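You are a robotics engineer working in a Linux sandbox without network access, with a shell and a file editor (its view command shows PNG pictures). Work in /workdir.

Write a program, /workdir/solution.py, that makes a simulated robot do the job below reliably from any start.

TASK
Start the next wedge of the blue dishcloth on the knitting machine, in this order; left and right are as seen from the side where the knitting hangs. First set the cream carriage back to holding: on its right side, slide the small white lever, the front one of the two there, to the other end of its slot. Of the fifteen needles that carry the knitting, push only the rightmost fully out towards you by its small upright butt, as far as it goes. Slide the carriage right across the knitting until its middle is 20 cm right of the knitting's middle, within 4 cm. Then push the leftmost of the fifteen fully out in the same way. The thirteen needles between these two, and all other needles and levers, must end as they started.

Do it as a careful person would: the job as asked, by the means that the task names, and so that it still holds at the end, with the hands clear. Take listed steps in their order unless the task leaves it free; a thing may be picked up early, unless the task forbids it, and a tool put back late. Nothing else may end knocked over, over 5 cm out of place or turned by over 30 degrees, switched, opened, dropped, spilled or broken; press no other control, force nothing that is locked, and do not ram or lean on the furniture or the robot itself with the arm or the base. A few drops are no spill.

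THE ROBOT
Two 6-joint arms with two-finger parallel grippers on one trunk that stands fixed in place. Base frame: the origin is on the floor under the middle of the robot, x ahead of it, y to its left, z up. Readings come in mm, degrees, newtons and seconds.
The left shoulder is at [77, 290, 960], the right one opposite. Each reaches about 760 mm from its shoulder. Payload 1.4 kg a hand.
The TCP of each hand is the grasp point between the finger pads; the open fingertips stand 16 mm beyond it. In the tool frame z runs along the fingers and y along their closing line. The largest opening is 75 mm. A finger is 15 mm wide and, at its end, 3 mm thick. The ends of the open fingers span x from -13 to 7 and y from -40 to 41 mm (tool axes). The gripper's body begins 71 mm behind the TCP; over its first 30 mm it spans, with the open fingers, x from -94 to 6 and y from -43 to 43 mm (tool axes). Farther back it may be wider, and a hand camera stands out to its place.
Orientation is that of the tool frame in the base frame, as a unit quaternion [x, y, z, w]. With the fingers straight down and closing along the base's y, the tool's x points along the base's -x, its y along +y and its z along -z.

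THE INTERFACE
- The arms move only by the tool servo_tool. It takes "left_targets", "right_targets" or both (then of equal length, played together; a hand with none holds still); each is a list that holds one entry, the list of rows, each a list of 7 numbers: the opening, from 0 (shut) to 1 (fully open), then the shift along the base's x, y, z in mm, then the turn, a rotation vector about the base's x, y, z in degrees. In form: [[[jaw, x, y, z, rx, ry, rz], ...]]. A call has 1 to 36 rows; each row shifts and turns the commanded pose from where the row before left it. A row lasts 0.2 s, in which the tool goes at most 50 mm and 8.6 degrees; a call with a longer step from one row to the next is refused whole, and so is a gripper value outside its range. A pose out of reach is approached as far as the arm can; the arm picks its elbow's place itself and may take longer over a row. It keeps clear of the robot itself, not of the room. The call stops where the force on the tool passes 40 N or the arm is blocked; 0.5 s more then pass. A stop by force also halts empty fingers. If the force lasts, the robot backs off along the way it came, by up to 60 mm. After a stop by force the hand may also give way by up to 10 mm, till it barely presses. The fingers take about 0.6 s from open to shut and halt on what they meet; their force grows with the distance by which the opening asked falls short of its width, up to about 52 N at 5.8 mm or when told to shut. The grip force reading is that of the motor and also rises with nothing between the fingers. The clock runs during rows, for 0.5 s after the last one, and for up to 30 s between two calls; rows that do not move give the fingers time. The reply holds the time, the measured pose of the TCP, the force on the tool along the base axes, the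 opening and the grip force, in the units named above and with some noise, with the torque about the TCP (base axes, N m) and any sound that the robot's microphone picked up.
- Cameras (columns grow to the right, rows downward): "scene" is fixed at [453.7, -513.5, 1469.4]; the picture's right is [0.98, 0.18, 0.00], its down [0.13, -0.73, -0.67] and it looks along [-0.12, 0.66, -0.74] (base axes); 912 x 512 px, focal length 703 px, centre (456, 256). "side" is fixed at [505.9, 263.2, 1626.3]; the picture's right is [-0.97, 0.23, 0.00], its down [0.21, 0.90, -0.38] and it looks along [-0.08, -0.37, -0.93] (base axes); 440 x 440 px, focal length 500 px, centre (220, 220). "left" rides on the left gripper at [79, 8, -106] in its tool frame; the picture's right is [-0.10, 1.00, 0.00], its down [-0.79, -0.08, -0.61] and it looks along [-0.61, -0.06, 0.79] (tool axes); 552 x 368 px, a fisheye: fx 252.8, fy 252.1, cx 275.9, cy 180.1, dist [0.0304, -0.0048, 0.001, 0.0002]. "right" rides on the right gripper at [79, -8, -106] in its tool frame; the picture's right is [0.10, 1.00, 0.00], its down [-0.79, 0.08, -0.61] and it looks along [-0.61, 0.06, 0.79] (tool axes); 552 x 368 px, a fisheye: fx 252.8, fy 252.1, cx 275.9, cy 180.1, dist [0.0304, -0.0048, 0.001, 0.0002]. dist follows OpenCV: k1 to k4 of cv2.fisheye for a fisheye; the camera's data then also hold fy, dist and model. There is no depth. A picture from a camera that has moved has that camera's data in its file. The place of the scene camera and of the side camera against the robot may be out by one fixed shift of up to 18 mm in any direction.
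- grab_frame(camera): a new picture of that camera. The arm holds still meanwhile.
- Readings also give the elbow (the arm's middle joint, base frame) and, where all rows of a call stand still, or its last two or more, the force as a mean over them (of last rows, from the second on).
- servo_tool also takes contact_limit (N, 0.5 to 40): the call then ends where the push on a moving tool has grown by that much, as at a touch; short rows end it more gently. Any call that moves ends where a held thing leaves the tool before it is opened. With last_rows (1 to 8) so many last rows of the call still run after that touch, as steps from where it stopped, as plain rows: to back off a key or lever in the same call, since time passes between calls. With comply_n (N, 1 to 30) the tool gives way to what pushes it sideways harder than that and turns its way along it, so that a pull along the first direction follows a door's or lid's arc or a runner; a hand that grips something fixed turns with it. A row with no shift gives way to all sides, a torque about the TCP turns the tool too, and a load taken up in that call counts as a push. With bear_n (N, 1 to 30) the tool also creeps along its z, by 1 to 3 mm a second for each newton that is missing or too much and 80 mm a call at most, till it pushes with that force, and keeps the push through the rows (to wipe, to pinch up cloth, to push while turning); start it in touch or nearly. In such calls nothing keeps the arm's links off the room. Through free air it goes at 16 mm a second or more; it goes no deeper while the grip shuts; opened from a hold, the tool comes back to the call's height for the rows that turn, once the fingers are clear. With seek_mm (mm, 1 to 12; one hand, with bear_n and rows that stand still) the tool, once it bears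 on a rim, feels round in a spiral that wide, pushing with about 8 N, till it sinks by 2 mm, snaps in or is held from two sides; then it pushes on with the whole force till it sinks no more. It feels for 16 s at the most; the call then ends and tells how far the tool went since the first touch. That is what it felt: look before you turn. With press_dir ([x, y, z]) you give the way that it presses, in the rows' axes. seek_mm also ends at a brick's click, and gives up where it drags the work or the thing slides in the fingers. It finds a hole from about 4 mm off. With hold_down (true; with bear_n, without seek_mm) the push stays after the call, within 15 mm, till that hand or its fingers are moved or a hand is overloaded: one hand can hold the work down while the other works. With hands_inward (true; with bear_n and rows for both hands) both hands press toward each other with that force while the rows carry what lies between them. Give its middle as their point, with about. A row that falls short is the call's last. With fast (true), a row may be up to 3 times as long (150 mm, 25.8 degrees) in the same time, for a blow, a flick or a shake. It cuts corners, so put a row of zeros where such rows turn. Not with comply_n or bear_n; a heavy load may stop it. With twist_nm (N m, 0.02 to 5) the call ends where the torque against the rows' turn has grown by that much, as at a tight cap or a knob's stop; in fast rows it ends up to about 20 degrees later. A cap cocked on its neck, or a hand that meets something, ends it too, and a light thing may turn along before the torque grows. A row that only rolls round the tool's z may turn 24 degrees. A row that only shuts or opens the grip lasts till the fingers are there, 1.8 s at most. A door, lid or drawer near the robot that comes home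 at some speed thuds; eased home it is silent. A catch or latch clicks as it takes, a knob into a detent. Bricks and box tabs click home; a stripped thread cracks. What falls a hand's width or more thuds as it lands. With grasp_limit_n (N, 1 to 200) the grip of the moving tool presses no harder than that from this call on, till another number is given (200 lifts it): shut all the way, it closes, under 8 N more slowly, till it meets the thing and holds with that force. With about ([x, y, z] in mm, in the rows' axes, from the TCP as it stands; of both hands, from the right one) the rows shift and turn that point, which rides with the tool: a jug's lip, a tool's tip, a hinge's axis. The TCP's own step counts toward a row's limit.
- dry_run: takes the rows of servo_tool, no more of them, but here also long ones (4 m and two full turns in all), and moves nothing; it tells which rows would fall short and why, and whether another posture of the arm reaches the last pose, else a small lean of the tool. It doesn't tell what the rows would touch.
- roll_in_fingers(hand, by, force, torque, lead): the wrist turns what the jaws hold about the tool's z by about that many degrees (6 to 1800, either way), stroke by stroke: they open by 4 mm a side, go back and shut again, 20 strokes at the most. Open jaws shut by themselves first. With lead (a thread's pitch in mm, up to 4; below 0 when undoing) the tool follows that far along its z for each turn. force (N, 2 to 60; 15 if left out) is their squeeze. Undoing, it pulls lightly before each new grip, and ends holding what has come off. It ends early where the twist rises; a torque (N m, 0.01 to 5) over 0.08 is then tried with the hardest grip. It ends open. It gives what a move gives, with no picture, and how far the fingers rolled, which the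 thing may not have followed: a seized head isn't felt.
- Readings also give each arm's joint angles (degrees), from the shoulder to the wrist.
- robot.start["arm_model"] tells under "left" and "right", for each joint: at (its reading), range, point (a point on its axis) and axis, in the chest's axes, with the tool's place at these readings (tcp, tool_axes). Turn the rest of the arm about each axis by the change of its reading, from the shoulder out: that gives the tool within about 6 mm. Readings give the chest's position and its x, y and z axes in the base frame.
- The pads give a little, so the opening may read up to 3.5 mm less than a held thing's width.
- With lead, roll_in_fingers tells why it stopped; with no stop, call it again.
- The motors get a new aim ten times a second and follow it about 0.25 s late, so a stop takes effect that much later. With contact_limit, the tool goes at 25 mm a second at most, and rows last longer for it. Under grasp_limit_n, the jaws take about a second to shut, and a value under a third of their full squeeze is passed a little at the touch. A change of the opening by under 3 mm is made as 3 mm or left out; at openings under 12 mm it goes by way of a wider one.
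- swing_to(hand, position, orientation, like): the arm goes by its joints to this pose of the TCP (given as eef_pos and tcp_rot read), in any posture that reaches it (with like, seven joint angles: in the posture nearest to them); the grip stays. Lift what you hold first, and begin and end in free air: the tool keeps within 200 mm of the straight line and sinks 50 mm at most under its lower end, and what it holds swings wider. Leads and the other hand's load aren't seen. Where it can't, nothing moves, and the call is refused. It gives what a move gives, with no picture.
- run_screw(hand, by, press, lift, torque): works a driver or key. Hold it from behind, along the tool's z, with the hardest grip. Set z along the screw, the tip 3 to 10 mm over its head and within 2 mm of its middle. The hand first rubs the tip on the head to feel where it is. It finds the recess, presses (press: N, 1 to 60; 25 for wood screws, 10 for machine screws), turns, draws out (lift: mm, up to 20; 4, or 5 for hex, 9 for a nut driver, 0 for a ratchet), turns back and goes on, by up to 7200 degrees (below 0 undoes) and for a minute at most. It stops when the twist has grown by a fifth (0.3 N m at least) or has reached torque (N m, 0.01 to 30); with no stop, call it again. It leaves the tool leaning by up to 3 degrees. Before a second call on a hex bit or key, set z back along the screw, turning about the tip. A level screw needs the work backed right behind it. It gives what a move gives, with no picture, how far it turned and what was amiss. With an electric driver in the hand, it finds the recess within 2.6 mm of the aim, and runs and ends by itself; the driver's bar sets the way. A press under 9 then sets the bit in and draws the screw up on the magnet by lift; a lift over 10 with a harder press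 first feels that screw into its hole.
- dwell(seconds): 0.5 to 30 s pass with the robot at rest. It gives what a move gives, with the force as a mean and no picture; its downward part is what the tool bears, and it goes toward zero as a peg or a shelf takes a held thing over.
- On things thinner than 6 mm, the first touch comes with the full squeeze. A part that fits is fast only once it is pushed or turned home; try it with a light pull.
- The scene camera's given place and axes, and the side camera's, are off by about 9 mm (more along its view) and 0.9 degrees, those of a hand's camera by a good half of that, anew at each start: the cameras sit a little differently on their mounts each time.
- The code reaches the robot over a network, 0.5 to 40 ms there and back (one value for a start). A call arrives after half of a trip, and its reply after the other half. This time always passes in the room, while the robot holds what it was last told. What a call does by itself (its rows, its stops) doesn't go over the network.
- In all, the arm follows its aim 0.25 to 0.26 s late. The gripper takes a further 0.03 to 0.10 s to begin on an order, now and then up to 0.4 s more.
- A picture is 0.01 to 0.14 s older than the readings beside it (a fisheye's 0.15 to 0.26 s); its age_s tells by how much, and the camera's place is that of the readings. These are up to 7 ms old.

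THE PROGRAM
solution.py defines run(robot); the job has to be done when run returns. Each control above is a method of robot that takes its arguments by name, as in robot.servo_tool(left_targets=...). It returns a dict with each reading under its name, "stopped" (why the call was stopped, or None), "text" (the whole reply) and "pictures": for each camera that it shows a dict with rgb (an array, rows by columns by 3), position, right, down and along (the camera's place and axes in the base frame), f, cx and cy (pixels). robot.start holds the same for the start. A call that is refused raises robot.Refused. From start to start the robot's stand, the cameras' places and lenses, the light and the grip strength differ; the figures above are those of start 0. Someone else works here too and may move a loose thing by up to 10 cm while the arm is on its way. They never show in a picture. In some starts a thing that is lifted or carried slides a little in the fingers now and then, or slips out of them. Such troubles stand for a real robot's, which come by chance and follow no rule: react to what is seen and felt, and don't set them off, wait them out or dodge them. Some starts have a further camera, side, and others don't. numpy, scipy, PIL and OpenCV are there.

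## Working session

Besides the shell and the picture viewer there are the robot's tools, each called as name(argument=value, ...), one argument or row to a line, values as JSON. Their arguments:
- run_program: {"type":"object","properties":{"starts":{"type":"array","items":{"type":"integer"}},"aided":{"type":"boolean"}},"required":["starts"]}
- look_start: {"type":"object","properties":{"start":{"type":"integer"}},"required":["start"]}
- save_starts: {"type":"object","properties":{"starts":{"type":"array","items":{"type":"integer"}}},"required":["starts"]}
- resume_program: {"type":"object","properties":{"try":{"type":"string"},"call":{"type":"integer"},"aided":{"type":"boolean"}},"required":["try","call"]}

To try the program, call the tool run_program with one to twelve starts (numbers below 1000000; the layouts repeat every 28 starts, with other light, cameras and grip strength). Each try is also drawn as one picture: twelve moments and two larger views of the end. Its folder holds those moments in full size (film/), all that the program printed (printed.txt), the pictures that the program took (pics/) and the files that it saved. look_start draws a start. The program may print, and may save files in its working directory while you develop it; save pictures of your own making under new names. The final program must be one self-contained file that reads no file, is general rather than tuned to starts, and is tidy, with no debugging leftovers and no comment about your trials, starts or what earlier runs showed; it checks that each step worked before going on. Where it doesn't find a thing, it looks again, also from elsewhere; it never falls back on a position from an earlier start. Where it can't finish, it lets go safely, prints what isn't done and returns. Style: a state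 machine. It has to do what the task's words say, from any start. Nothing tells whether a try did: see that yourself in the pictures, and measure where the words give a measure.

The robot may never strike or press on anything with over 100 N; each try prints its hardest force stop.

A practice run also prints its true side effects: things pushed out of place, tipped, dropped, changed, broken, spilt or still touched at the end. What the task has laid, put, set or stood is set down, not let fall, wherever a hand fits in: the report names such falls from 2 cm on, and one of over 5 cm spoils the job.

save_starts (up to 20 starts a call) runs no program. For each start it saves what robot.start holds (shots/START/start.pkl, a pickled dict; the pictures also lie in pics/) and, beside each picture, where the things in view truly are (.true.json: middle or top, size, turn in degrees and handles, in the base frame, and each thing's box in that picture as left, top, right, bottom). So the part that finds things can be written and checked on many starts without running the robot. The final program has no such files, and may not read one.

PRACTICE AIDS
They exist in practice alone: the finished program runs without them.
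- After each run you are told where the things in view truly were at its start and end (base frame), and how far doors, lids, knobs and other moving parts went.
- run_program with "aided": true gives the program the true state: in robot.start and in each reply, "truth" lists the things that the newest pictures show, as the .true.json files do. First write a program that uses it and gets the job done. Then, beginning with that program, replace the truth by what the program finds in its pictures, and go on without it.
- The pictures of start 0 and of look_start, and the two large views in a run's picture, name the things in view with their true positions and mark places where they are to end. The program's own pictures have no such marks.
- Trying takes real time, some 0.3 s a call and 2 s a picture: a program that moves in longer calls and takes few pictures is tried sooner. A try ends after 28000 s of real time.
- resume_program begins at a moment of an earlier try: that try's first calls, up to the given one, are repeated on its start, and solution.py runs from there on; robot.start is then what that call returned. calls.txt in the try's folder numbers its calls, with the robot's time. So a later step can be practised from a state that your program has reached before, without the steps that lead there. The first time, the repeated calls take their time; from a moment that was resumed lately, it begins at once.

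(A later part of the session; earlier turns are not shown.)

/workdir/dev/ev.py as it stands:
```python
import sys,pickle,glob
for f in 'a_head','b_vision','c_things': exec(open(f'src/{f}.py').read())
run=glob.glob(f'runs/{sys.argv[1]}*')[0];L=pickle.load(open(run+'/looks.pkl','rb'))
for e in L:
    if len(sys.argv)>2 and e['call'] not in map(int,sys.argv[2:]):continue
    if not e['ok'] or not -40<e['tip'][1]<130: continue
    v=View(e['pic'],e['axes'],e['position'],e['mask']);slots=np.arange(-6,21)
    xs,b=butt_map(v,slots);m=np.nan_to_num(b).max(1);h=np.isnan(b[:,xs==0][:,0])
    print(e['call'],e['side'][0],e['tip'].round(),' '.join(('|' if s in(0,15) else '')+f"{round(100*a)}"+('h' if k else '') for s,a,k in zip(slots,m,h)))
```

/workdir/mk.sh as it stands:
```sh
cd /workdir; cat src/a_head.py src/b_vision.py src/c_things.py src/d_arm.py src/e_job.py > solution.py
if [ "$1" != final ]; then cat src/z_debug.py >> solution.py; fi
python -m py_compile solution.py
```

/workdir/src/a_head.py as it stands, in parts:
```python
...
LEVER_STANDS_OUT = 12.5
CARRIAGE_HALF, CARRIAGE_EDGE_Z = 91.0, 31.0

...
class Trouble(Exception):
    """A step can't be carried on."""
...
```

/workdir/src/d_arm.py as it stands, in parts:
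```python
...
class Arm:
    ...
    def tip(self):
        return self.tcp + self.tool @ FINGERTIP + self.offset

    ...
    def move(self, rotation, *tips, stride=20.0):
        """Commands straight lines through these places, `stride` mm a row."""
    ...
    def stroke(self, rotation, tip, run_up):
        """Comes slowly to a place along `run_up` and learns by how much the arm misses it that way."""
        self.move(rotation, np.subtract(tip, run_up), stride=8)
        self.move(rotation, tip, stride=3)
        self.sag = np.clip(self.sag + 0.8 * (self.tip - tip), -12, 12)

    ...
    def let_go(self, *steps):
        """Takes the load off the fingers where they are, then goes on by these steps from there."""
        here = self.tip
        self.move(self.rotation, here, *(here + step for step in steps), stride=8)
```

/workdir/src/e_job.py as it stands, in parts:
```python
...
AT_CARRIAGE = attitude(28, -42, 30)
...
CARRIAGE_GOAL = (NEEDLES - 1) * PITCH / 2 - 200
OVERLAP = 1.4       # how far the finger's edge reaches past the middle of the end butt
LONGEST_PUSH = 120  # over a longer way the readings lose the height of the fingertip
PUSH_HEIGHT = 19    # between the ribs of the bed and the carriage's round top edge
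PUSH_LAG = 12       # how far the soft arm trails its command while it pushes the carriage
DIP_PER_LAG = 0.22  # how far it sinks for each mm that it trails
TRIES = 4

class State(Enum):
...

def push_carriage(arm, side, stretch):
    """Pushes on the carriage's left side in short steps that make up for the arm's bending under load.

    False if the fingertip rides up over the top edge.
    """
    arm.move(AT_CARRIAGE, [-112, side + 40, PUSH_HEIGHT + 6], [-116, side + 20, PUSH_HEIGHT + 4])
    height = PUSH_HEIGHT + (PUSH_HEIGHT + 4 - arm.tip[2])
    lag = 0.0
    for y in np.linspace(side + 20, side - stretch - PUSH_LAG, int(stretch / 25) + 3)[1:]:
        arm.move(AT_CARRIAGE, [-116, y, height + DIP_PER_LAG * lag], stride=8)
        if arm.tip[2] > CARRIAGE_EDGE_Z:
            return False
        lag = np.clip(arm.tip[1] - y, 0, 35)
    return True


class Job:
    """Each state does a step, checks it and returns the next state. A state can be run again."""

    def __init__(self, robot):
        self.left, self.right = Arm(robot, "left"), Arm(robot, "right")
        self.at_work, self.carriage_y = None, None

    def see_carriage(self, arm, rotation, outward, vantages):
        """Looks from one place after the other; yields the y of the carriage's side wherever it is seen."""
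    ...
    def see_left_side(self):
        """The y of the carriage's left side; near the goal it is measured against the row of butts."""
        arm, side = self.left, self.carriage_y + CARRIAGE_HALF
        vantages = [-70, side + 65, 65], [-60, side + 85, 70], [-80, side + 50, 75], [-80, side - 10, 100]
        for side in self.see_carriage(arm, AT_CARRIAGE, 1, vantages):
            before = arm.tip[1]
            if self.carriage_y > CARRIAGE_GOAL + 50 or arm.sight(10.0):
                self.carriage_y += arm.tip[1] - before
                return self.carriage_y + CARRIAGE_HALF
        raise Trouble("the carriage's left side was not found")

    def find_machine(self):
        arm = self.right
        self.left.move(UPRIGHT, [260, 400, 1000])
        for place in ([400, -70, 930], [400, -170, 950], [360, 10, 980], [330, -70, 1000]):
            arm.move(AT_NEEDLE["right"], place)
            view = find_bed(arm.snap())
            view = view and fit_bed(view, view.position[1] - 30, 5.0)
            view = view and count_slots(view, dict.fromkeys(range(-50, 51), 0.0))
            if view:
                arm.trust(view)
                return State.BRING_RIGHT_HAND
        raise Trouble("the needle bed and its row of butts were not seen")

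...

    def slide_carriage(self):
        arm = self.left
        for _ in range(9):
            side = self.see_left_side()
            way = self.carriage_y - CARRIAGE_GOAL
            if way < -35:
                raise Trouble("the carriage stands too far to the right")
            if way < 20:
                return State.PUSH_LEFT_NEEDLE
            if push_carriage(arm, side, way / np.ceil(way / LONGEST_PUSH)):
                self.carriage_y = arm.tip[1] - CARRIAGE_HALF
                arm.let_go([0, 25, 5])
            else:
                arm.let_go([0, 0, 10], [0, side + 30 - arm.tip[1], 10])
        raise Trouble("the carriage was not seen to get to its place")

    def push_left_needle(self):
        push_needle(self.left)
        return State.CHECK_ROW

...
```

```bash
cd /workdir; sed -n '/ l to \[-70/,$p' runs/017_start18/log.txt | sed 's/sag \[[^]]*\]//' | head -56; echo; grep -c "UNDEC\|FAILED" runs/01[367]*/log.txt | tr '\n' ' '; grep -h LANDED runs/01[367]*/log.txt | tr '\n' ';' | sed 's/LANDED //g'
```

```text
#70 l to [-70. 433.1 65. ] miss [ 0.2 -0.1 0.1]  F [-3 -3 1] | look [-71.3 435.9 65.6] jump [-1.5 3. 0.5]
FIND_CARRIAGE 366.2
#72 l to [-116. 386.2 23. ] miss [-1.5 -0.3 -0.4]  F [ 3 4 -2]
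#73 l to [-116. 362.9 19.4] miss [ 2.1 10.3 1.1]  F [ 2 5 -1]
#74 l to [-116. 339.7 21.7] miss [ 5.1 14.3 -0.3]  F [3 6 0]
#75 l to [-116. 316.5 22.5] miss [ 5.2 14.2 -0.5]  F [ 3 6 -2]
#76 l to [-116. 293.2 22.5] miss [ 5.7 12.8 0.2]  F [ 2 5 -2]
#77 l to [-116. 270. 22.2] miss [ 6.4 12.5 0.9]  F [2 5 0]
#78 l to [-116. 246.7 22.1] miss [ 7.2 10.8 0.9]  F [3 4 0]
#79 l to [-108.8 282.5 28. ] miss [-0.5 1.5 -1.5]  F [-3 -3 1]
#80 l to [-70. 322.5 65. ] miss [-0.5 2. -1.4]  F [-5 -3 1] | look [-71.5 324.1 61. ] jump [-1. -0.5 -2.6]
FIND_CARRIAGE 252.4
#82 l to [-116. 272.4 23. ] miss [-0.1 0.2 0.9]  F [ 2 2 -2]
#83 l to [-116. 249.5 18.1] miss [0.6 6.8 0.9]  F [ 4 5 -1]
#84 l to [-116. 226.6 19.6] miss [ 4. 11.4 0.4]  F [ 2 4 -1]
#85 l to [-116. 203.7 20.6] miss [ 6.2 12.4 0.5]  F [ 2 5 -1]
#86 l to [-116. 180.9 20.8] miss [ 8.3 17.4 1.3]  F [ 2 7 -1]
#87 l to [-116. 158. 21.9] miss [11.1 19.3 1.5]  F [3 6 1]
#88 l to [-116. 135.1 22.3] miss [14.1 22.5 1.8]  F [2 7 1]
#89 l to [-101.9 182.6 29.1] miss [0.6 2.5 1.3]  F [ 0 0 -2]
#90 l to [-70. 222.6 65. ] miss [ 1.2 2. -0.1]  F [-4 -2 0] | look [-69.8 221.3 61.3] jump [-1. -3.2 -3.6]
FIND_CARRIAGE 150.7
#92 l to [-116. 170.7 23. ] miss [-0.6 1.5 0.8]  F [ 3 0 -1]
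#93 l to [-116. 147.5 18.2] miss [1.2 7.8 0.4]  F [-2 3 3]
#94 l to [-116. 124.3 19.9] miss [ 8.3 23.8 -7.5]  F [0 8 3]
#95 l to [-116. 101.1 23.4] miss [ 11.4 39.2 -14.1]  F [-3 13 2]
#96 l to [-116. 77.9 25.9] miss [ 12.3 58.6 -16.7]  F [-7 22 9]
#97 l to [-116. 54.8 25.9] miss [ 15.2 82.3 -13.9]  F [-1 0 2]
#98 l to [-100.8 137.1 60. ] miss [-1.6 -0.3 -2.9]  F [ 0 0 -2]
#99 l to [-70. 215.7 65. ] miss [-2. -2.1 -5.6]  F [-3 0 1] | look [-71.9 213.5 59.2] jump [ 0.1 -0.1 -0.2]
FIND_CARRIAGE 130.3
#101 l to [-116. 150.3 23. ] miss [-4.3 -2. -3.7]  F [ 3 2 -2]
#102 l to [-116. 124.6 22.7] miss [ 2. 9.3 -3.7]  F [-1 7 5]
#103 l to [-116. 98.8 24.7] miss [12.9 19.7 -3.9]  F [-2 9 4]
#104 l to [-116. 73. 27.] miss [14.4 18.1 -5.1]  F [-4 7 4]
#105 l to [-116. 47.2 26.6] miss [13.3 14.8 -3.7]  F [-3 7 3]
#106 l to [-116. 21.4 25.9] miss [10.8 8.4 -1.9]  F [-3 5 2]
#107 l to [-105.2 54.8 29. ] miss [-2.4 -2.2 -4.4]  F [ 1 -2 -2]
#108 l to [-70. 94.8 65. ] miss [-1.8 -0.9 -1.7]  F [-3 0 1] | look [-71.8 91.4 58.4] jump [ 0.1 -2.5 -4.9]
FIND_CARRIAGE 22.4
#110 l to [-116. 42.4 23. ] miss [-2.1 -4.1 -4.6]  F [1 0 1]
#111 l to [-116. 18.8 23.6] miss [ 3.4 4.8 -4.7]  F [-2 5 3]
#112 l to [-116. -4.8 24.6] miss [ 3.8 5. -5.1]  F [-4 5 3]
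#113 l to [-116. -28.4 24.7] miss [ 5.1 5.8 -4.2]  F [-2 6 3]
#114 l to [-116. -51.9 24.9] miss [ 5.8 4. -3.4]  F [-3 5 2]
#115 l to [-116. -75.5 24.5] miss [ 6.8 2.6 -2. ]  F [-3 6 2]
#116 l to [-109.2 -47.9 27.5] miss [-1.2 -2.8 -4.6]  F [ 3 -2 -2]
#117 l to [-70. -7.9 65. ] miss [-1.4 -2.1 -3.1]  F [ 0 0 -3] | look [-70.4 -7. 57.1] jump [ 1. 3. -4.8]
FIND_CARRIAGE -76.1 | look [-70.4 -7. 57.1] jump [-0. -0. 0.] sight True 6.5
#120 l to [ 0. 61. 45.] miss [-1.3 -3.2 -4.8]  F [-4 1 0] | look [-2.8 55.4 42.3] jump [-1.6 -2.4 2.1]
BUTT_PLACES [0.4]
#122 l to [ 8.3 94.6 42. ] miss [-3.5 -2.2 -8. ]  F [-2 0 1]
#123 l to [ 8.3 89.6 24. ] miss [-1.7 -2.1 -6.1]  F [0 0 1] | look [ 7.6 89.4 19.2] jump [0.9 1.8 1.4]
#125 l to [ 8.3 94.6 35. ] miss [-0.3 -1.1 -0.3]  F [ 0 0 -3]
#126 l to [ 8.3 89.6 17. ] miss [ 0.2 -1. 0.1]  F [1 1 2] | look [ 8.4 89. 17.1] jump [-0.1 0.4 -0.1]
#128 l to [ 8.3 94.6 23. ] miss [-2.6 0.4 -1.8]  F [ 4 -2 -1]

runs/013_start10/log.txt:0 runs/013_start11/log.txt:0 runs/013_start13/log.txt:0 runs/013_start6/log.txt:0 runs/013_start7/log.txt:0 runs/013_start8/log.txt:0 runs/016_start4/log.txt:0 runs/016_start5/log.txt:0 runs/016_start7/log.txt:0 runs/017_start14/log.txt:1 runs/017_start16/log.txt:0 runs/017_start18/log.txt:0 runs/017_start5/log.txt:1 runs/017_start7/log.txt:0 True right [8.3 1. 5.1];True left [ 8. -0.7 4.5];True right [6.1 1. 5.2];True left [ 9.7 -1.3 4.6];True right [7.1 0.5 5.2];True left [ 8.5 -1.7 5. ];True right [8.6 0.5 4.9];True left [ 9. -2.2 5.6];True right [9.7 2.3 5.1];True right [8.5 0.8 5. ];True left [ 7.5 -0.8 4.5];True right [10.2 1.3 5.4];True left [ 9.4 -0.7 5.7];True right [8.2 1.8 5. ];True left [ 9.4 -1.8 5.3];True right [7.3 2.2 5. ];True left [ 8.1 -0.7 5.2];False right [8.1 1. 5.1];True right [8.1 1.5 5.1];True left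 [ 8.7 -2.1 5.2];True right [8.9 2. 4.9];True left [ 8.3 -1.1 4.4];True right [8.9 1.8 5.1];True left [ 7.7 -1.2 5.1];True right [8.2 2.2 5.3];True left [ 8. -0.9 4.6];True right [9.6 1.3 5.6];True left [ 8.8 -1.3 5.5];
```

```bash
cd /workdir; python - <<'E'
p='/workdir/src/e_job.py';s=open(p).read()
s=s.replace(s[s.index("def push_carriage(arm"):s.index('class Job:')],'')
old=s[s.index("    def slide_carriage(self):"):s.index("    def push_left_needle(self):")]
new='''    def slide_carriage(self):
        for _ in range(4):
            side = self.see_left_side()
            if self.carriage_y < CARRIAGE_GOAL - 35:
                raise Trouble("the carriage stands too far to the right")
            if self.carriage_y < CARRIAGE_GOAL + 20:
                return State.PUSH_LEFT_NEEDLE
            self.push_carriage(side)
        raise Trouble("the carriage was not seen to get to its place")

'''
s=s.replace(old,new)
s=s.replace('''    def find_machine(self):''','''    def push_carriage(self, side):
        """Straddles the carriage's left top edge: one finger rests on the top while the other pushes."""
        arm, height = self.left, STRADDLE_HEIGHT
        arm.jaw = STRADDLE_JAW
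        arm.stroke(AT_CARRIAGE, [-112, side + 30, height + 14], [0, -12, -12])
        arm.move(AT_CARRIAGE, [-112, side, height + 2], stride=5)
        end = CARRIAGE_GOAL + CARRIAGE_HALF - PUSH_LAG
        for y in np.linspace(side - 20, end, int((side - end) / 110) + 2):
            arm.move(AT_CARRIAGE, [-118, y, STRADDLE_HEIGHT - 10], stride=8)
            if abs(arm.tip[2] - height) > 9:
                break
            height, self.carriage_y = arm.tip[2], arm.tip[1] - CARRIAGE_HALF
        arm.let_go([0, 12, 12], [0, self.carriage_y + CARRIAGE_HALF + 30 - arm.tip[1], 20])

    def find_machine(self):''')
s=s.replace('''        arm, side = self.left, self.carriage_y + CARRIAGE_HALF
        vantages = [-70, side + 65''','''        arm, side = self.left, self.carriage_y + CARRIAGE_HALF
        arm.jaw = 0.0
        vantages = [-70, side + 65''')
old=s[s.index("OVERLAP = 1.4"):s.index("TRIES = 4")]
s=s.replace(old,'''OVERLAP = 1.4       # how far the finger's edge reaches past the middle of the end butt
PUSH_LAG = 12       # how far the soft arm trails its command while it pushes the carriage
STRADDLE_JAW, STRADDLE_HEIGHT = 0.35, 27.0
''')
open(p,'w').write(s)
p='/workdir/src/a_head.py';s=open(p).read()
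s=s.replace("CARRIAGE_HALF, CARRIAGE_EDGE_Z = 91.0, 31.0","CARRIAGE_HALF = 91.0");open(p,'w').write(s)
E
sh mk.sh; grep -B3 -A3 "UNDEC\|FAILED" runs/017_start14/log.txt runs/017_start5/log.txt | cut -c1-200; grep -B16 "LANDED False" runs/017_start14/log.txt | cut -c1-200
```

```text
runs/017_start14/log.txt-#37 r to [ 8.1 -3.6 35. ] miss [-0.1 0.5 0.8] sag [-1.5 -0.9 -3.4] F [-1 0 -2]
runs/017_start14/log.txt-#38 r to [ 8.1 1.4 17. ] miss [ 1. -0.5 2.6] sag [-1.5 -0.9 -3.4] F [-1 0 2] | look [ 9.1 0.8 19.5] jump [ 0. -0.2 -0.1]
runs/017_start14/log.txt-#40 r to [ 8.1 -3.6 23. ] miss [-1.6 -0.1 -2.9] sag [-0.7 -1.3 -1.3] F [ 4 2 -1]
runs/017_start14/log.txt:#41 r to [8.1 1.4 5. ] miss [-0.1 -0.4 -0.1] sag [-0.7 -1.3 -1.3] F [-1 -1 2] | look [8.1 1. 5.1] jump [0.1 0. 0.3] sight UNDECIDED 0.0
runs/017_start14/log.txt-LANDED False right [8.1 1. 5.1]
runs/017_start14/log.txt-#43 r to [ 9.1 1. 30.1] miss [3.1 0.4 1. ] sag [-0.8 -1.6 -1.4] F [ 1 0 -2]
runs/017_start14/log.txt-#44 r to [ 0. 30. 45.] miss [ 0.3 2.5 -1. ] sag [-0.8 -1.6 -1.4] F [ 0 -1 -2] | look [ 0. 32.5 42.2] jump [-0.3 0. -1.9]
--
runs/017_start5/log.txt-#102 l to [-116. -75.5 23.8] miss [ 8.6 10.6 -6.4] sag [0. 0. 0.] F [-2 6 3]
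runs/017_start5/log.txt-#103 l to [-107.4 -39.9 22.4] miss [ 0.9 0.1 -1.9] sag [0. 0. 0.] F [ 3 -3 -2]
runs/017_start5/log.txt-#104 l to [-70. 0.1 65. ] miss [2. 1.2 0.5] sag [0. 0. 0.] F [ 1 -1 -3] | look [-68.6 -0.5 66.1] jump [-0.6 -1.7 0.6]
runs/017_start5/log.txt:FIND_CARRIAGE -73.3 | look [-68.7 -0.5 66.2] jump [-0. -0. 0.1] sight UNDECIDED 0.0
runs/017_start5/log.txt-#107 l to [-60. 20.1 70. ] miss [ 1.5 0.2 -1.4] sag [0. 0. 0.] F [ 0 1 -2] | look [-58.6 20.9 68.4] jump [-0.1 0.6 -0.3]
runs/017_start5/log.txt-FIND_CARRIAGE -74.2 | look [-58.5 20.9 68.4] jump [0.1 0. 0.1] sight True 19.5
runs/017_start5/log.txt-#110 l to [ 0. 61. 45.] miss [ 0.9 -1. 0.6] sag [0. 0. 0.] F [-6 3 0] | look [ 5. 60.6 47.5] jump [4.1 0.7 1.9]
#25 r to [-82.5 165.2 26. ] miss [-2.4 -1.3 -5.2] sag [ 0.4 -0.2 0.5] F [ 4 3 -2]
#26 r to [-74.5 171.2 26. ] miss [ 0.5 -0.3 -0.9] sag [ 0.4 -0.2 0.5] F [-4 -3 1]
#27 r to [-40. 173.2 34. ] miss [-16. -3.5 -16.1] sag [ 0.8 -0.4 -0.2] F [-8 -6 1]
#28 r to [-68. 154.7 25.9] miss [-1.1 -0. -1.5] sag [ 0.8 -0.4 -0.2] F [ 3 3 -1]
#29 r to [-75. 131.7 52. ] miss [ 0.4 -1.5 -2.2] sag [ 0.8 -0.4 -0.2] F [ 3 3 -2] | look [-76.3 132.2 48.7] jump [-1.8 1.9 -1.1]
FIND_CARRIAGE 181.4
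FIND_LEVER [-46.5 169.9 24. ]
#31 r to [-75. 89.9 72. ] miss [-0.5 0.9 1. ] sag [ 0.8 -0.4 -0.2] F [ 3 2 -2]
#32 r to [ 0. 30. 45.] miss [ 0.1 -0.1 0.6] sag [ 0.8 -0.4 -0.2] F [-5 -2 0] | look [-0.6 32.3 50.5] jump [-0.7 2.4 4.9]
BUTT_PLACES [0.1]
#34 r to [ 8.1 -3.6 42. ] miss [-0.9 0.3 -2.4] sag [ 0.8 -0.4 -0.2] F [5 2 0]
#35 r to [ 8.1 1.4 24. ] miss [-2.9 -0.6 -4. ] sag [ 0.8 -0.4 -0.2] F [-1 -1 2] | look [ 6.3 -1.7 20.6] jump [ 1.1 -2.5 0.7]
#37 r to [ 8.1 -3.6 35. ] miss [-0.1 0.5 0.8] sag [-1.5 -0.9 -3.4] F [-1 0 -2]
#38 r to [ 8.1 1.4 17. ] miss [ 1. -0.5 2.6] sag [-1.5 -0.9 -3.4] F [-1 0 2] | look [ 9.1 0.8 19.5] jump [ 0. -0.2 -0.1]
#40 r to [ 8.1 -3.6 23. ] miss [-1.6 -0.1 -2.9] sag [-0.7 -1.3 -1.3] F [ 4 2 -1]
#41 r to [8.1 1.4 5. ] miss [-0.1 -0.4 -0.1] sag [-0.7 -1.3 -1.3] F [-1 -1 2] | look [8.1 1. 5.1] jump [0.1 0. 0.3] sight UNDECIDED 0.0
LANDED False right [8.1 1. 5.1]
```

run_program(
  starts=[18,7,5],
)

```text
start 18: the program ran to its end; ended at 167 s after 110 calls; force stops 0; side effects: none; picture: runs/018_start18/film.png
truly, at the start (base frame, mm): right hold lever middle [524.0, 197.0, 805.0], slid to 13.0 (shut 0.0, open 13.0); first left needle middle [533.0, 3.0, 795.0], slid to 22.2 (shut 0.0, open 70.0); carriage middle [494.0, 276.0, 813.0], slid to -276.0 (shut -440.0, open 440.0); stitch dial middle [501.0, 276.0, 834.0], turned to 120.0 degrees (shut 0.0, open 240.0); carriage handle middle [537.0, 276.0, 861.0], turned to 0.0 degrees (shut 0.0, open 80.0); left hold lever middle [537.0, 355.0, 805.0], slid to 0.0 (shut 0.0, open 13.0); knitting middle [457.0, 48.0, 756.0], its own corners [[449.0, 75.0, 718.0], [458.0, -3.0, 745.0], [458.0, 0.0, 781.0], [458.0, 96.0, 781.0]], 20% lying open; thirteenth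 left needle middle [533.0, 81.0, 795.0], slid to 22.2 (shut 0.0, open 70.0); left slip lever middle [563.0, 375.0, 816.0], slid to 0.0 (shut 0.0, open 13.0); cast-on comb middle [456.0, 20.0, 720.0], turned -90.0 degrees; second left needle middle [533.0, 10.0, 795.0], slid to 22.2 (shut 0.0, open 70.0); eleventh left needle middle [533.0, 68.0, 795.0], slid to 22.2 (shut 0.0, open 70.0); third left needle middle [533.0, 16.0, 795.0], slid to 22.2 (shut 0.0, open 70.0); fourth left needle middle [533.0, 23.0, 795.0], slid to 22.2 (shut 0.0, open 70.0); tenth left needle middle [533.0, 62.0, 795.0], slid to 22.2 (shut 0.0, open 70.0); fifth left needle middle [533.0, 29.0, 795.0], slid to 22.2 (shut 0.0, open 70.0)
truly, at the end (base frame, mm): right hold lever middle [537.0, -235.0, 805.0], slid to 0.0 (shut 0.0, open 13.0); first left needle middle [486.0, 3.0, 795.0], slid to 69.5 (shut 0.0, open 70.0); carriage middle [494.0, -156.0, 813.0], slid to 156.0 (shut -440.0, open 440.0); fifteenth left needle middle [486.0, 94.0, 795.0], slid to 69.5 (shut 0.0, open 70.0); fifteenth left needle latch middle [421.0, 94.0, 790.0], turned to 16.2 degrees (shut 14.0, open 172.0); tenth left needle latch middle [468.0, 62.0, 790.0], turned to 16.9 degrees (shut 14.0, open 172.0); ninth left needle latch middle [468.0, 55.0, 790.0], turned to 16.4 degrees (shut 14.0, open 172.0); eighth left needle latch middle [468.0, 49.0, 790.0], turned to 17.1 degrees (shut 14.0, open 172.0); seventh left needle latch middle [468.0, 42.0, 790.0], turned to 17.0 degrees (shut 14.0, open 172.0); sixth left needle latch middle [468.0, 36.0, 790.0], turned to 14.7 degrees (shut 14.0, open 172.0); fifth left needle latch middle [468.0, 29.0, 790.0], turned to 16.4 degrees (shut 14.0, open 172.0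); first left needle latch middle [430.0, 3.0, 790.0], turned to 169.6 degrees (shut 14.0, open 172.0); fourth left needle latch middle [468.0, 23.0, 790.0], turned to 16.4 degrees (shut 14.0, open 172.0); third left needle latch middle [468.0, 16.0, 790.0], turned to 16.9 degrees (shut 14.0, open 172.0); knitting middle [457.0, 48.0, 756.0], its own corners [[449.0, 75.0, 718.0], [458.0, -3.0, 745.0], [458.0, 0.0, 781.0], [458.0, 96.0, 781.0]], 20% lying open; fourteenth left needle middle [533.0, 88.0, 795.0], slid to 22.1 (shut 0.0, open 70.0)
truly, parts that move: right hold lever slides from 0 (shut) to 13 (open) mm: 13 at the start, -0 to 13 on the way, 0 at the end; first left needle slides from 0 (shut) to 70 (open) mm: 22.2 at the start, 22.2 to 69.5 on the way, 69.5 at the end; carriage slides from -440 (shut) to 440 (open) mm: -276 at the start, -276.1 to 156 on the way, 156 at the end; stitch dial turns from 0 (shut) to 240 (open) degrees: 120 at the start, 120 to 120 on the way, 120 at the end; carriage handle turns from 0 (shut) to 80 (open) degrees: 0 at the start, 0 to 0 on the way, 0 at the end; left hold lever slides from 0 (shut) to 13 (open) mm: 0 at the start, 0 to 0 on the way, 0 at the end; thirteenth left needle slides from 0 (shut) to 70 (open) mm: 22.2 at the start, 16.6 to 22.2 on the way, 22.2 at the end; left slip lever slides from 0 (shut) to 13 (open) mm: 0 at the start, 0 to 0 on the way, 0 at the end
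The next wedge is started.

start 7: the program ran to its end; ended at 170 s after 113 calls; force stops 0; side effects: none; picture: runs/018_start7/film.png
truly, at the start (base frame, mm): right hold lever middle [524.0, 197.0, 805.0], slid to 13.0 (shut 0.0, open 13.0); first left needle middle [533.0, 3.0, 795.0], slid to 22.2 (shut 0.0, open 70.0); carriage middle [494.0, 276.0, 813.0], slid to -276.0 (shut -440.0, open 440.0); fifteenth left needle middle [533.0, 94.0, 795.0], slid to 22.5 (shut 0.0, open 70.0); stitch dial middle [501.0, 276.0, 834.0], turned to 120.0 degrees (shut 0.0, open 240.0); carriage handle middle [537.0, 276.0, 861.0], turned to 0.0 degrees (shut 0.0, open 80.0); right slip lever middle [563.0, 177.0, 816.0], slid to 0.0 (shut 0.0, open 13.0); twenty-eighth left needle middle [556.0, 179.0, 795.0], slid to 0.0 (shut 0.0, open 70.0); twenty-seventh left needle middle [556.0, 172.0, 795.0], slid to 0.0 (shut 0.0, open 70.0); twenty-sixth left needle middle [556.0, 166.0, 795.0], slid to 0.0 (shut 0.0, open 70.0); twenty-fifth left needle middle [556.0, 159.0, 795.0], slid to 0.0 (shut 0.0, open 70.0); twenty-fourth left needle middle [556.0, 153.0, 795.0], slid to 0.0 (shut 0.0, open 70.0); twenty-third left needle middle [556.0, 146.0, 795.0], slid to 0.0 (shut 0.0, open 70.0); twenty-second left needle middle [556.0, 140.0, 795.0], slid to 0.0 (shut 0.0, open 70.0); twenty-first left needle middle [556.0, 133.0, 795.0], slid to 0.0 (shut 0.0, open 70.0); fourteenth left needle middle [533.0, 88.0, 795.0], slid to 22.2 (shut 0.0, open 70.0)
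truly, at the end (base frame, mm): right hold lever middle [537.0, -240.0, 805.0], slid to 0.0 (shut 0.0, open 13.0); first left needle middle [486.0, 3.0, 795.0], slid to 69.5 (shut 0.0, open 70.0); carriage middle [494.0, -161.0, 813.0], slid to 160.9 (shut -440.0, open 440.0); fifteenth left needle middle [486.0, 94.0, 795.0], slid to 69.5 (shut 0.0, open 70.0); fifteenth left needle latch middle [421.0, 94.0, 790.0], turned to 16.2 degrees (shut 14.0, open 172.0); tenth left needle latch middle [468.0, 62.0, 790.0], turned to 17.0 degrees (shut 14.0, open 172.0); ninth left needle latch middle [468.0, 55.0, 790.0], turned to 16.4 degrees (shut 14.0, open 172.0); eighth left needle latch middle [468.0, 49.0, 790.0], turned to 17.1 degrees (shut 14.0, open 172.0); seventh left needle latch middle [468.0, 42.0, 790.0], turned to 17.0 degrees (shut 14.0, open 172.0); sixth left needle latch middle [468.0, 36.0, 790.0], turned to 14.7 degrees (shut 14.0, open 172.0); fifth left needle latch middle [468.0, 29.0, 790.0], turned to 16.4 degrees (shut 14.0, open 172.0); first left needle latch middle [430.0, 3.0, 790.0], turned to 169.6 degrees (shut 14.0, open 172.0); fourth left needle latch middle [468.0, 23.0, 790.0], turned to 16.4 degrees (shut 14.0, open 172.0); third left needle latch middle [468.0, 16.0, 790.0], turned to 16.9 degrees (shut 14.0, open 172.0); knitting middle [457.0, 48.0, 756.0], its own corners [[449.0, 75.0, 718.0], [458.0, -3.0, 745.0], [458.0, 0.0, 781.0], [458.0, 96.0, 781.0]], 20% lying open; fourteenth left needle middle [533.0, 88.0, 795.0], slid to 22.2 (shut 0.0, open 70.0)
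truly, parts that move: right hold lever slides from 0 (shut) to 13 (open) mm: 13 at the start, -0 to 13 on the way, 0 at the end; first left needle slides from 0 (shut) to 70 (open) mm: 22.2 at the start, 22.2 to 69.5 on the way, 69.5 at the end; carriage slides from -440 (shut) to 440 (open) mm: -276 at the start, -276.1 to 160.9 on the way, 160.9 at the end; fifteenth left needle slides from 0 (shut) to 70 (open) mm: 22.5 at the start, 22 to 69.5 on the way, 69.5 at the end; stitch dial turns from 0 (shut) to 240 (open) degrees: 120 at the start, 120 to 120 on the way, 120 at the end; carriage handle turns from 0 (shut) to 80 (open) degrees: 0 at the start, 0 to 0 on the way, 0 at the end; right slip lever slides from 0 (shut) to 13 (open) mm: 0 at the start, 0 to 0 on the way, 0 at the end; twenty-eighth left needle slides from 0 (shut) to 70 (open) mm: 0 at the start, 0 to 0 on the way, 0 at the end
The next wedge is started.

start 5: the program ran to its end; ended at 176 s after 115 calls; force stops 0; side effects: none; picture: runs/018_start5/film.png
truly, at the start (base frame, mm): right hold lever middle [524.0, 147.0, 805.0], slid to 13.0 (shut 0.0, open 13.0); first left needle middle [533.0, -47.0, 795.0], slid to 22.2 (shut 0.0, open 70.0); carriage middle [494.0, 226.0, 813.0], slid to -276.0 (shut -440.0, open 440.0); fifteenth left needle middle [533.0, 44.0, 795.0], slid to 22.5 (shut 0.0, open 70.0); stitch dial middle [501.0, 226.0, 834.0], turned to 120.0 degrees (shut 0.0, open 240.0); carriage handle middle [537.0, 226.0, 861.0], turned to 0.0 degrees (shut 0.0, open 80.0); left hold lever middle [537.0, 304.0, 805.0], slid to 0.0 (shut 0.0, open 13.0); right slip lever middle [563.0, 127.0, 816.0], slid to 0.0 (shut 0.0, open 13.0);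 nineteenth left needle middle [556.0, 70.0, 795.0], slid to 0.0 (shut 0.0, open 70.0); fourteenth left needle middle [533.0, 38.0, 795.0], slid to 22.2 (shut 0.0, open 70.0); eighteenth left needle middle [556.0, 64.0, 795.0], slid to 0.0 (shut 0.0, open 70.0); thirteenth left needle middle [533.0, 31.0, 795.0], slid to 22.2 (shut 0.0, open 70.0); seventeenth left needle middle [556.0, 57.0, 795.0], slid to 0.0 (shut 0.0, open 70.0); twelfth left needle middle [533.0, 25.0, 795.0], slid to 22.2 (shut 0.0, open 70.0); sixteenth left needle middle [556.0, 51.0, 795.0], slid to 0.0 (shut 0.0, open 70.0); knitting middle [457.0, -2.0, 756.0], its own corners [[449.0, 25.0, 718.0], [458.0, -53.0, 745.0], [458.0, -50.0, 781.0], [458.0, 46.0, 781.0]], 20% lying open
truly, at the end (base frame, mm): right hold lever middle [537.0, -264.0, 805.0], slid to 0.0 (shut 0.0, open 13.0); first left needle middle [486.0, -47.0, 795.0], slid to 69.5 (shut 0.0, open 70.0); carriage middle [494.0, -185.0, 813.0], slid to 134.8 (shut -440.0, open 440.0); fifteenth left needle middle [486.0, 44.0, 795.0], slid to 69.5 (shut 0.0, open 70.0); fifteenth left needle latch middle [421.0, 44.0, 790.0], turned to 16.2 degrees (shut 14.0, open 172.0); tenth left needle latch middle [468.0, 12.0, 790.0], turned to 17.0 degrees (shut 14.0, open 172.0); eighth left needle latch middle [468.0, -1.0, 790.0], turned to 16.9 degrees (shut 14.0, open 172.0); seventh left needle latch middle [468.0, -8.0, 790.0], turned to 17.0 degrees (shut 14.0, open 172.0); sixth left needle latch middle [468.0, -14.0, 790.0], turned to 14.7 degrees (shut 14.0, open 172.0); fifth left needle latch middle [468.0, -21.0, 790.0], turned to 16.3 degrees (shut 14.0, open 172.0); first left needle latch middle [430.0, -47.0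, 790.0], turned to 169.6 degrees (shut 14.0, open 172.0); fourth left needle latch middle [468.0, -27.0, 790.0], turned to 16.4 degrees (shut 14.0, open 172.0); fourteenth left needle middle [533.0, 38.0, 795.0], slid to 22.2 (shut 0.0, open 70.0); knitting middle [457.0, -2.0, 756.0], its own corners [[449.0, 25.0, 718.0], [458.0, -53.0, 745.0], [458.0, -50.0, 781.0], [458.0, 46.0, 781.0]], 20% lying open; third left needle latch middle [468.0, -34.0, 790.0], turned to 16.9 degrees (shut 14.0, open 172.0); thirteenth left needle middle [533.0, 31.0, 795.0], slid to 22.2 (shut 0.0, open 70.0)
truly, parts that move: right hold lever slides from 0 (shut) to 13 (open) mm: 13 at the start, -0 to 13 on the way, 0 at the end; first left needle slides from 0 (shut) to 70 (open) mm: 22.2 at the start, 22.2 to 69.5 on the way, 69.5 at the end; carriage slides from -440 (shut) to 440 (open) mm: -276 at the start, -276.2 to 134.8 on the way, 134.8 at the end; fifteenth left needle slides from 0 (shut) to 70 (open) mm: 22.5 at the start, 22.1 to 69.5 on the way, 69.5 at the end; stitch dial turns from 0 (shut) to 240 (open) degrees: 120 at the start, 120 to 120 on the way, 120 at the end; carriage handle turns from 0 (shut) to 80 (open) degrees: 0 at the start, 0 to 0 on the way, 0 at the end; left hold lever slides from 0 (shut) to 13 (open) mm: 0 at the start, 0 to 0 on the way, 0 at the end; right slip lever slides from 0 (shut) to 13 (open) mm: 0 at the start, 0 to 0 on the way, 0 at the end
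The next wedge is started.
```

```bash
cd /workdir; for s in 18 7 5; do sed -n '/ l to \[-70/,$p' runs/018_start$s/log.txt | sed 's/sag \[[^]]*\]//' | sed '/ l to \[ 0. 61/q' | cut -c1-150; echo; done; python dev/ev.py 017_start14 | head -24 | tail -16
```

```text
#70 l to [-70. 432.4 65. ] miss [-0.1 0.5 -0.2]  F [-6 -3 0] | look [-71.3 435.9 65.3] jump [-1.2 3. 0.5]
FIND_CARRIAGE 366.4
#72 l to [-112. 408.4 53. ] miss [-1.3 1.3 -0.7]  F [ 4 3 -2]
#73 l to [-112. 396.4 41. ] miss [-0.9 0.8 0.5]  F [ 3 4 -1]
#74 l to [-112. 366.4 29. ] miss [ 0.3 1.9 -0. ]  F [ 2 5 -1]
#75 l to [-118. 346.4 17. ] miss [ 7.8 10.8 6.1]  F [3 6 2]
#76 l to [-118. 262. 17.] miss [9.3 6.9 8.9]  F [3 5 1]
#77 l to [-118. 177.6 17. ] miss [14.3 9.8 12.7]  F [2 6 4]
#78 l to [-118. 93.2 17. ] miss [25.5 14.5 15.8]  F [-3 10 8]
#79 l to [-118. 8.9 17. ] miss [23.6 1.2 19.5]  F [-3 6 5]
#80 l to [-118. -75.5 17. ] miss [21.5 -3.2 22.5]  F [-2 6 5]
#81 l to [-96.5 -48.7 59.5] miss [ 1.2 -1.4 -0.1]  F [ 3 -2 -2]
#82 l to [-70. -13.7 65. ] miss [-0.4 -2.2 -1.3]  F [-4 2 0] | look [-71.2 -19.2 48. ] jump [ -0.8 -3.2 -15.7]
FIND_CARRIAGE -77.6 | look [-71.2 -19.1 48.1] jump [0. 0. 0.1] sight UNDECIDED 0.0
#85 l to [-60. 6.3 70. ] miss [-0.6 -1.4 -2. ]  F [ 8 -3 -2] | look [-60.2 4.7 66.6] jump [ 0.4 -0.2 -1.4]
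FIND_CARRIAGE -79.8 | look [-60.5 4.8 67.2] jump [-0.2 0.1 0.6] sight True 6.5
#88 l to [ 0. 61. 45.] miss [ 1.1 -2.6 -0.1]  F [-6 3 0] | look [ 0.4 58.2 47.3] jump [-0.6 -0.2 2.4]

#70 l to [-70. 439. 65.] miss [-0.1 -2.2 -3.4]  F [-5 -3 -1] | look [-71.7 439.7 61.1] jump [-1.6 2.9 -0.5]
FIND_CARRIAGE 380.2
#72 l to [-112. 422.2 53. ] miss [-0.8 -0.2 -1.3]  F [ 4 2 -1]
#73 l to [-112. 410.2 41. ] miss [-1.2 -1.3 -0.9]  F [ 2 3 -1]
#74 l to [-112. 380.2 29. ] miss [-2.4 0.2 0.8]  F [ 3 4 -2]
#75 l to [-118. 360.2 17. ] miss [ 6.3 13.9 6.2]  F [2 6 0]
#76 l to [-118. 273.1 17. ] miss [ 8.5 10.2 9.4]  F [2 6 2]
#77 l to [-118. 185.9 17. ] miss [14.5 12.9 13. ]  F [2 7 2]
#78 l to [-118. 98.8 17. ] miss [26.7 21. 16.4]  F [-4 9 9]
#79 l to [-118. 11.6 17. ] miss [23.6 5.3 19.9]  F [-1 4 5]
#80 l to [-118. -75.5 17. ] miss [21.7 1.8 22. ]  F [-3 6 6]
#81 l to [-96.3 -43.7 59. ] miss [ 2. 2. -0.4]  F [ 4 -3 -4]
#82 l to [-70. -8.7 65. ] miss [2.2 2.6 0.3]  F [-5 1 0] | look [-68.7 -6.5 50.2] jump [ -0.8 -0.4 -15.1]
FIND_CARRIAGE -70.4 | look [-68.6 -6.6 50.3] jump [ 0. -0. 0.] sight UNDECIDED 0.0
#85 l to [-60. 11.3 70. ] miss [ 0.6 1.7 -2.2]  F [ 3 -1 -1] | look [-59.2 11.8 67. ] jump [ 0.3 -1.2 -0.9]
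FIND_CARRIAGE -70.5 | look [-59.3 11.8 67. ] jump [-0.1 -0. 0.1] sight True -6.5
#88 l to [ 0. 61. 45.] miss [0.3 1.7 0.1]  F [-5 1 0] | look [-2.6 61.2 49.1] jump [-2.8 -1.5 3.9]

#67 l to [-70. 407.1 65. ] miss [ 0.2 -1.2 -0.6]  F [-4 -2 0] | look [-69.2 407.6 65.8] jump [0.6 1.7 1.4]
FIND_CARRIAGE 340.6
#69 l to [-112. 382.6 53. ] miss [-0.7 -1.5 -0.1]  F [ 3 4 -1]
#70 l to [-112. 370.6 41. ] miss [-0.5 0.1 1.3]  F [ 3 3 -1]
#71 l to [-112. 340.6 29. ] miss [ 0.1 1.7 -1.1]  F [ 3 4 -2]
#72 l to [-118. 320.6 17. ] miss [ 8.7 12.2 1.2]  F [3 6 0]
#73 l to [-118. 221.6 17. ] miss [ 7.3 9.9 -2.1]  F [ 2 4 -2]
#74 l to [-118. 122.5 17. ] miss [13.6 19.4 -5.3]  F [-4 7 3]
#75 l to [-118. 23.5 17. ] miss [18.1 19.7 -6.9]  F [-3 6 3]
#76 l to [-118. -75.5 17. ] miss [11.9 12.7 -6.8]  F [-3 6 2]
#77 l to [-106.1 -32.8 30.2] miss [ 0.4 0.9 -3.1]  F [ 3 -2 -2]
#78 l to [-70. 2.2 65. ] miss [ 0.7 0.6 -1.6]  F [-1 -1 -2] | look [-66.6 2.4 72.7] jump [ 2.7 -0.4 9.3]
FIND_CARRIAGE -63.6 | look [-66.6 2.3 72.7] jump [-0. -0. -0.] sight True 13.0
#81 l to [ 0. 61. 45.] miss [ 2.3 1.2 -2. ]  F [-6 2 0] | look [ 5.1 60.6 44. ] jump [ 2.8 -1.6 1.1]

36 r [ 6. -2. 21.] 2 10 3 4 5 4 |25 23 21 19 21 21 23 20 28 23 35 41 37 0h 0h |0h 0h 0h 0h 0h 0h
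39 r [ 9.  1. 20.] 5 8 3 4 4 4 |24 24 22 19 21 20 22 23 21 25 28 41 39 0h 0h |0h 0h 0h 0h 0h 0h
42 r [8. 1. 5.] 3h 3h 2h 3 4 5 |24 25 22 20 19 17 22 28 32 28 34 32 38 27h 0h |0h 0h 0h 0h 0h 0h
45 r [ 0. 33. 42.] 5 8 6 6 4 3 |25 25 27 23 22 20 22 23 22 22 31 37 32 25 18 |-4 0 0 0 0h 0h
48 r [ 8.  3. 24.] 4 10 3 4 4 5 |24 23 22 20 20 19 23 23 25 18 31 35 39 38 0h |0h 0h 0h 0h 0h 0h
51 r [ 9.  1. 18.] 2 7 3 4 4 5 |24 25 22 20 19 21 21 23 24 23 28 39 39 0h 0h |0h 0h 0h 0h 0h 0h
54 r [8. 2. 5.] 2h 6h 3h 3 4 4 |21 24 23 20 20 19 22 27 29 29 34 29 36 32h 0h |0h 0h 0h 0h 0h 0h
56 r [7. 2. 5.] 2h 2h 2h 2h 4 4 |25 25 24 20 22 18 21 30 30 28 33 40 36 34 0h |0h 0h 0h 0h 0h 0h
58 r [-4.  1.  5.] 3h 8h 3h 1h 3h 3h |25h 24 27 26 25 24 25 29 31 27 42 43 40 32 0h |0h 0h 0h 0h 0h 0h
60 r [-48.  -1.   5.] 3 5 4 4 4 4 |5 26 24 24 22 21 23 26 27 25 33 33 32 28 24 |0 0 0h 0h 0h 0h
63 r [ 2. 32. 48.] 6 9 6 5 5 7 |24 25 21 23 23 22 22 22 22 22 31 38 36 37 27 |-6 0 0 0 0h 0h
110 l [-67. 114.  64.] 1 2 2 3 1 1 |2 3 2 1 1 0 1 5 7 16 21 22 24 25 25 |-3 -4 -5 -3 1 0
120 l [-67.  -1.  61.] 4 4 0 -2 -3 -8 |26 22 20 21 17 12 11 18 25 22 26 27 27 2h 0h |0h 0h 0h 0h 0h 0h
121 l [-67.  -1.  61.] 2 3 0 -2 -3 -7 |27 21 20 20 16 9 11 20 23 23 25 27 23 1h 0h |0h 0h 0h 0h 0h 0h
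123 l [-1. 57. 51.] 0h 0 0 0 -11 -10 |25 25 25 25 21 25 25 24 22 20 24 27 26 30 8 |3 4 4 4 9 4
125 l [ 7. 41. 38.] 0 0 -7 -4 -3 -5 |24 24 24 21 18 22 21 24 27 22 28 26 18 8 19 |13 3 3 4 7 5
```

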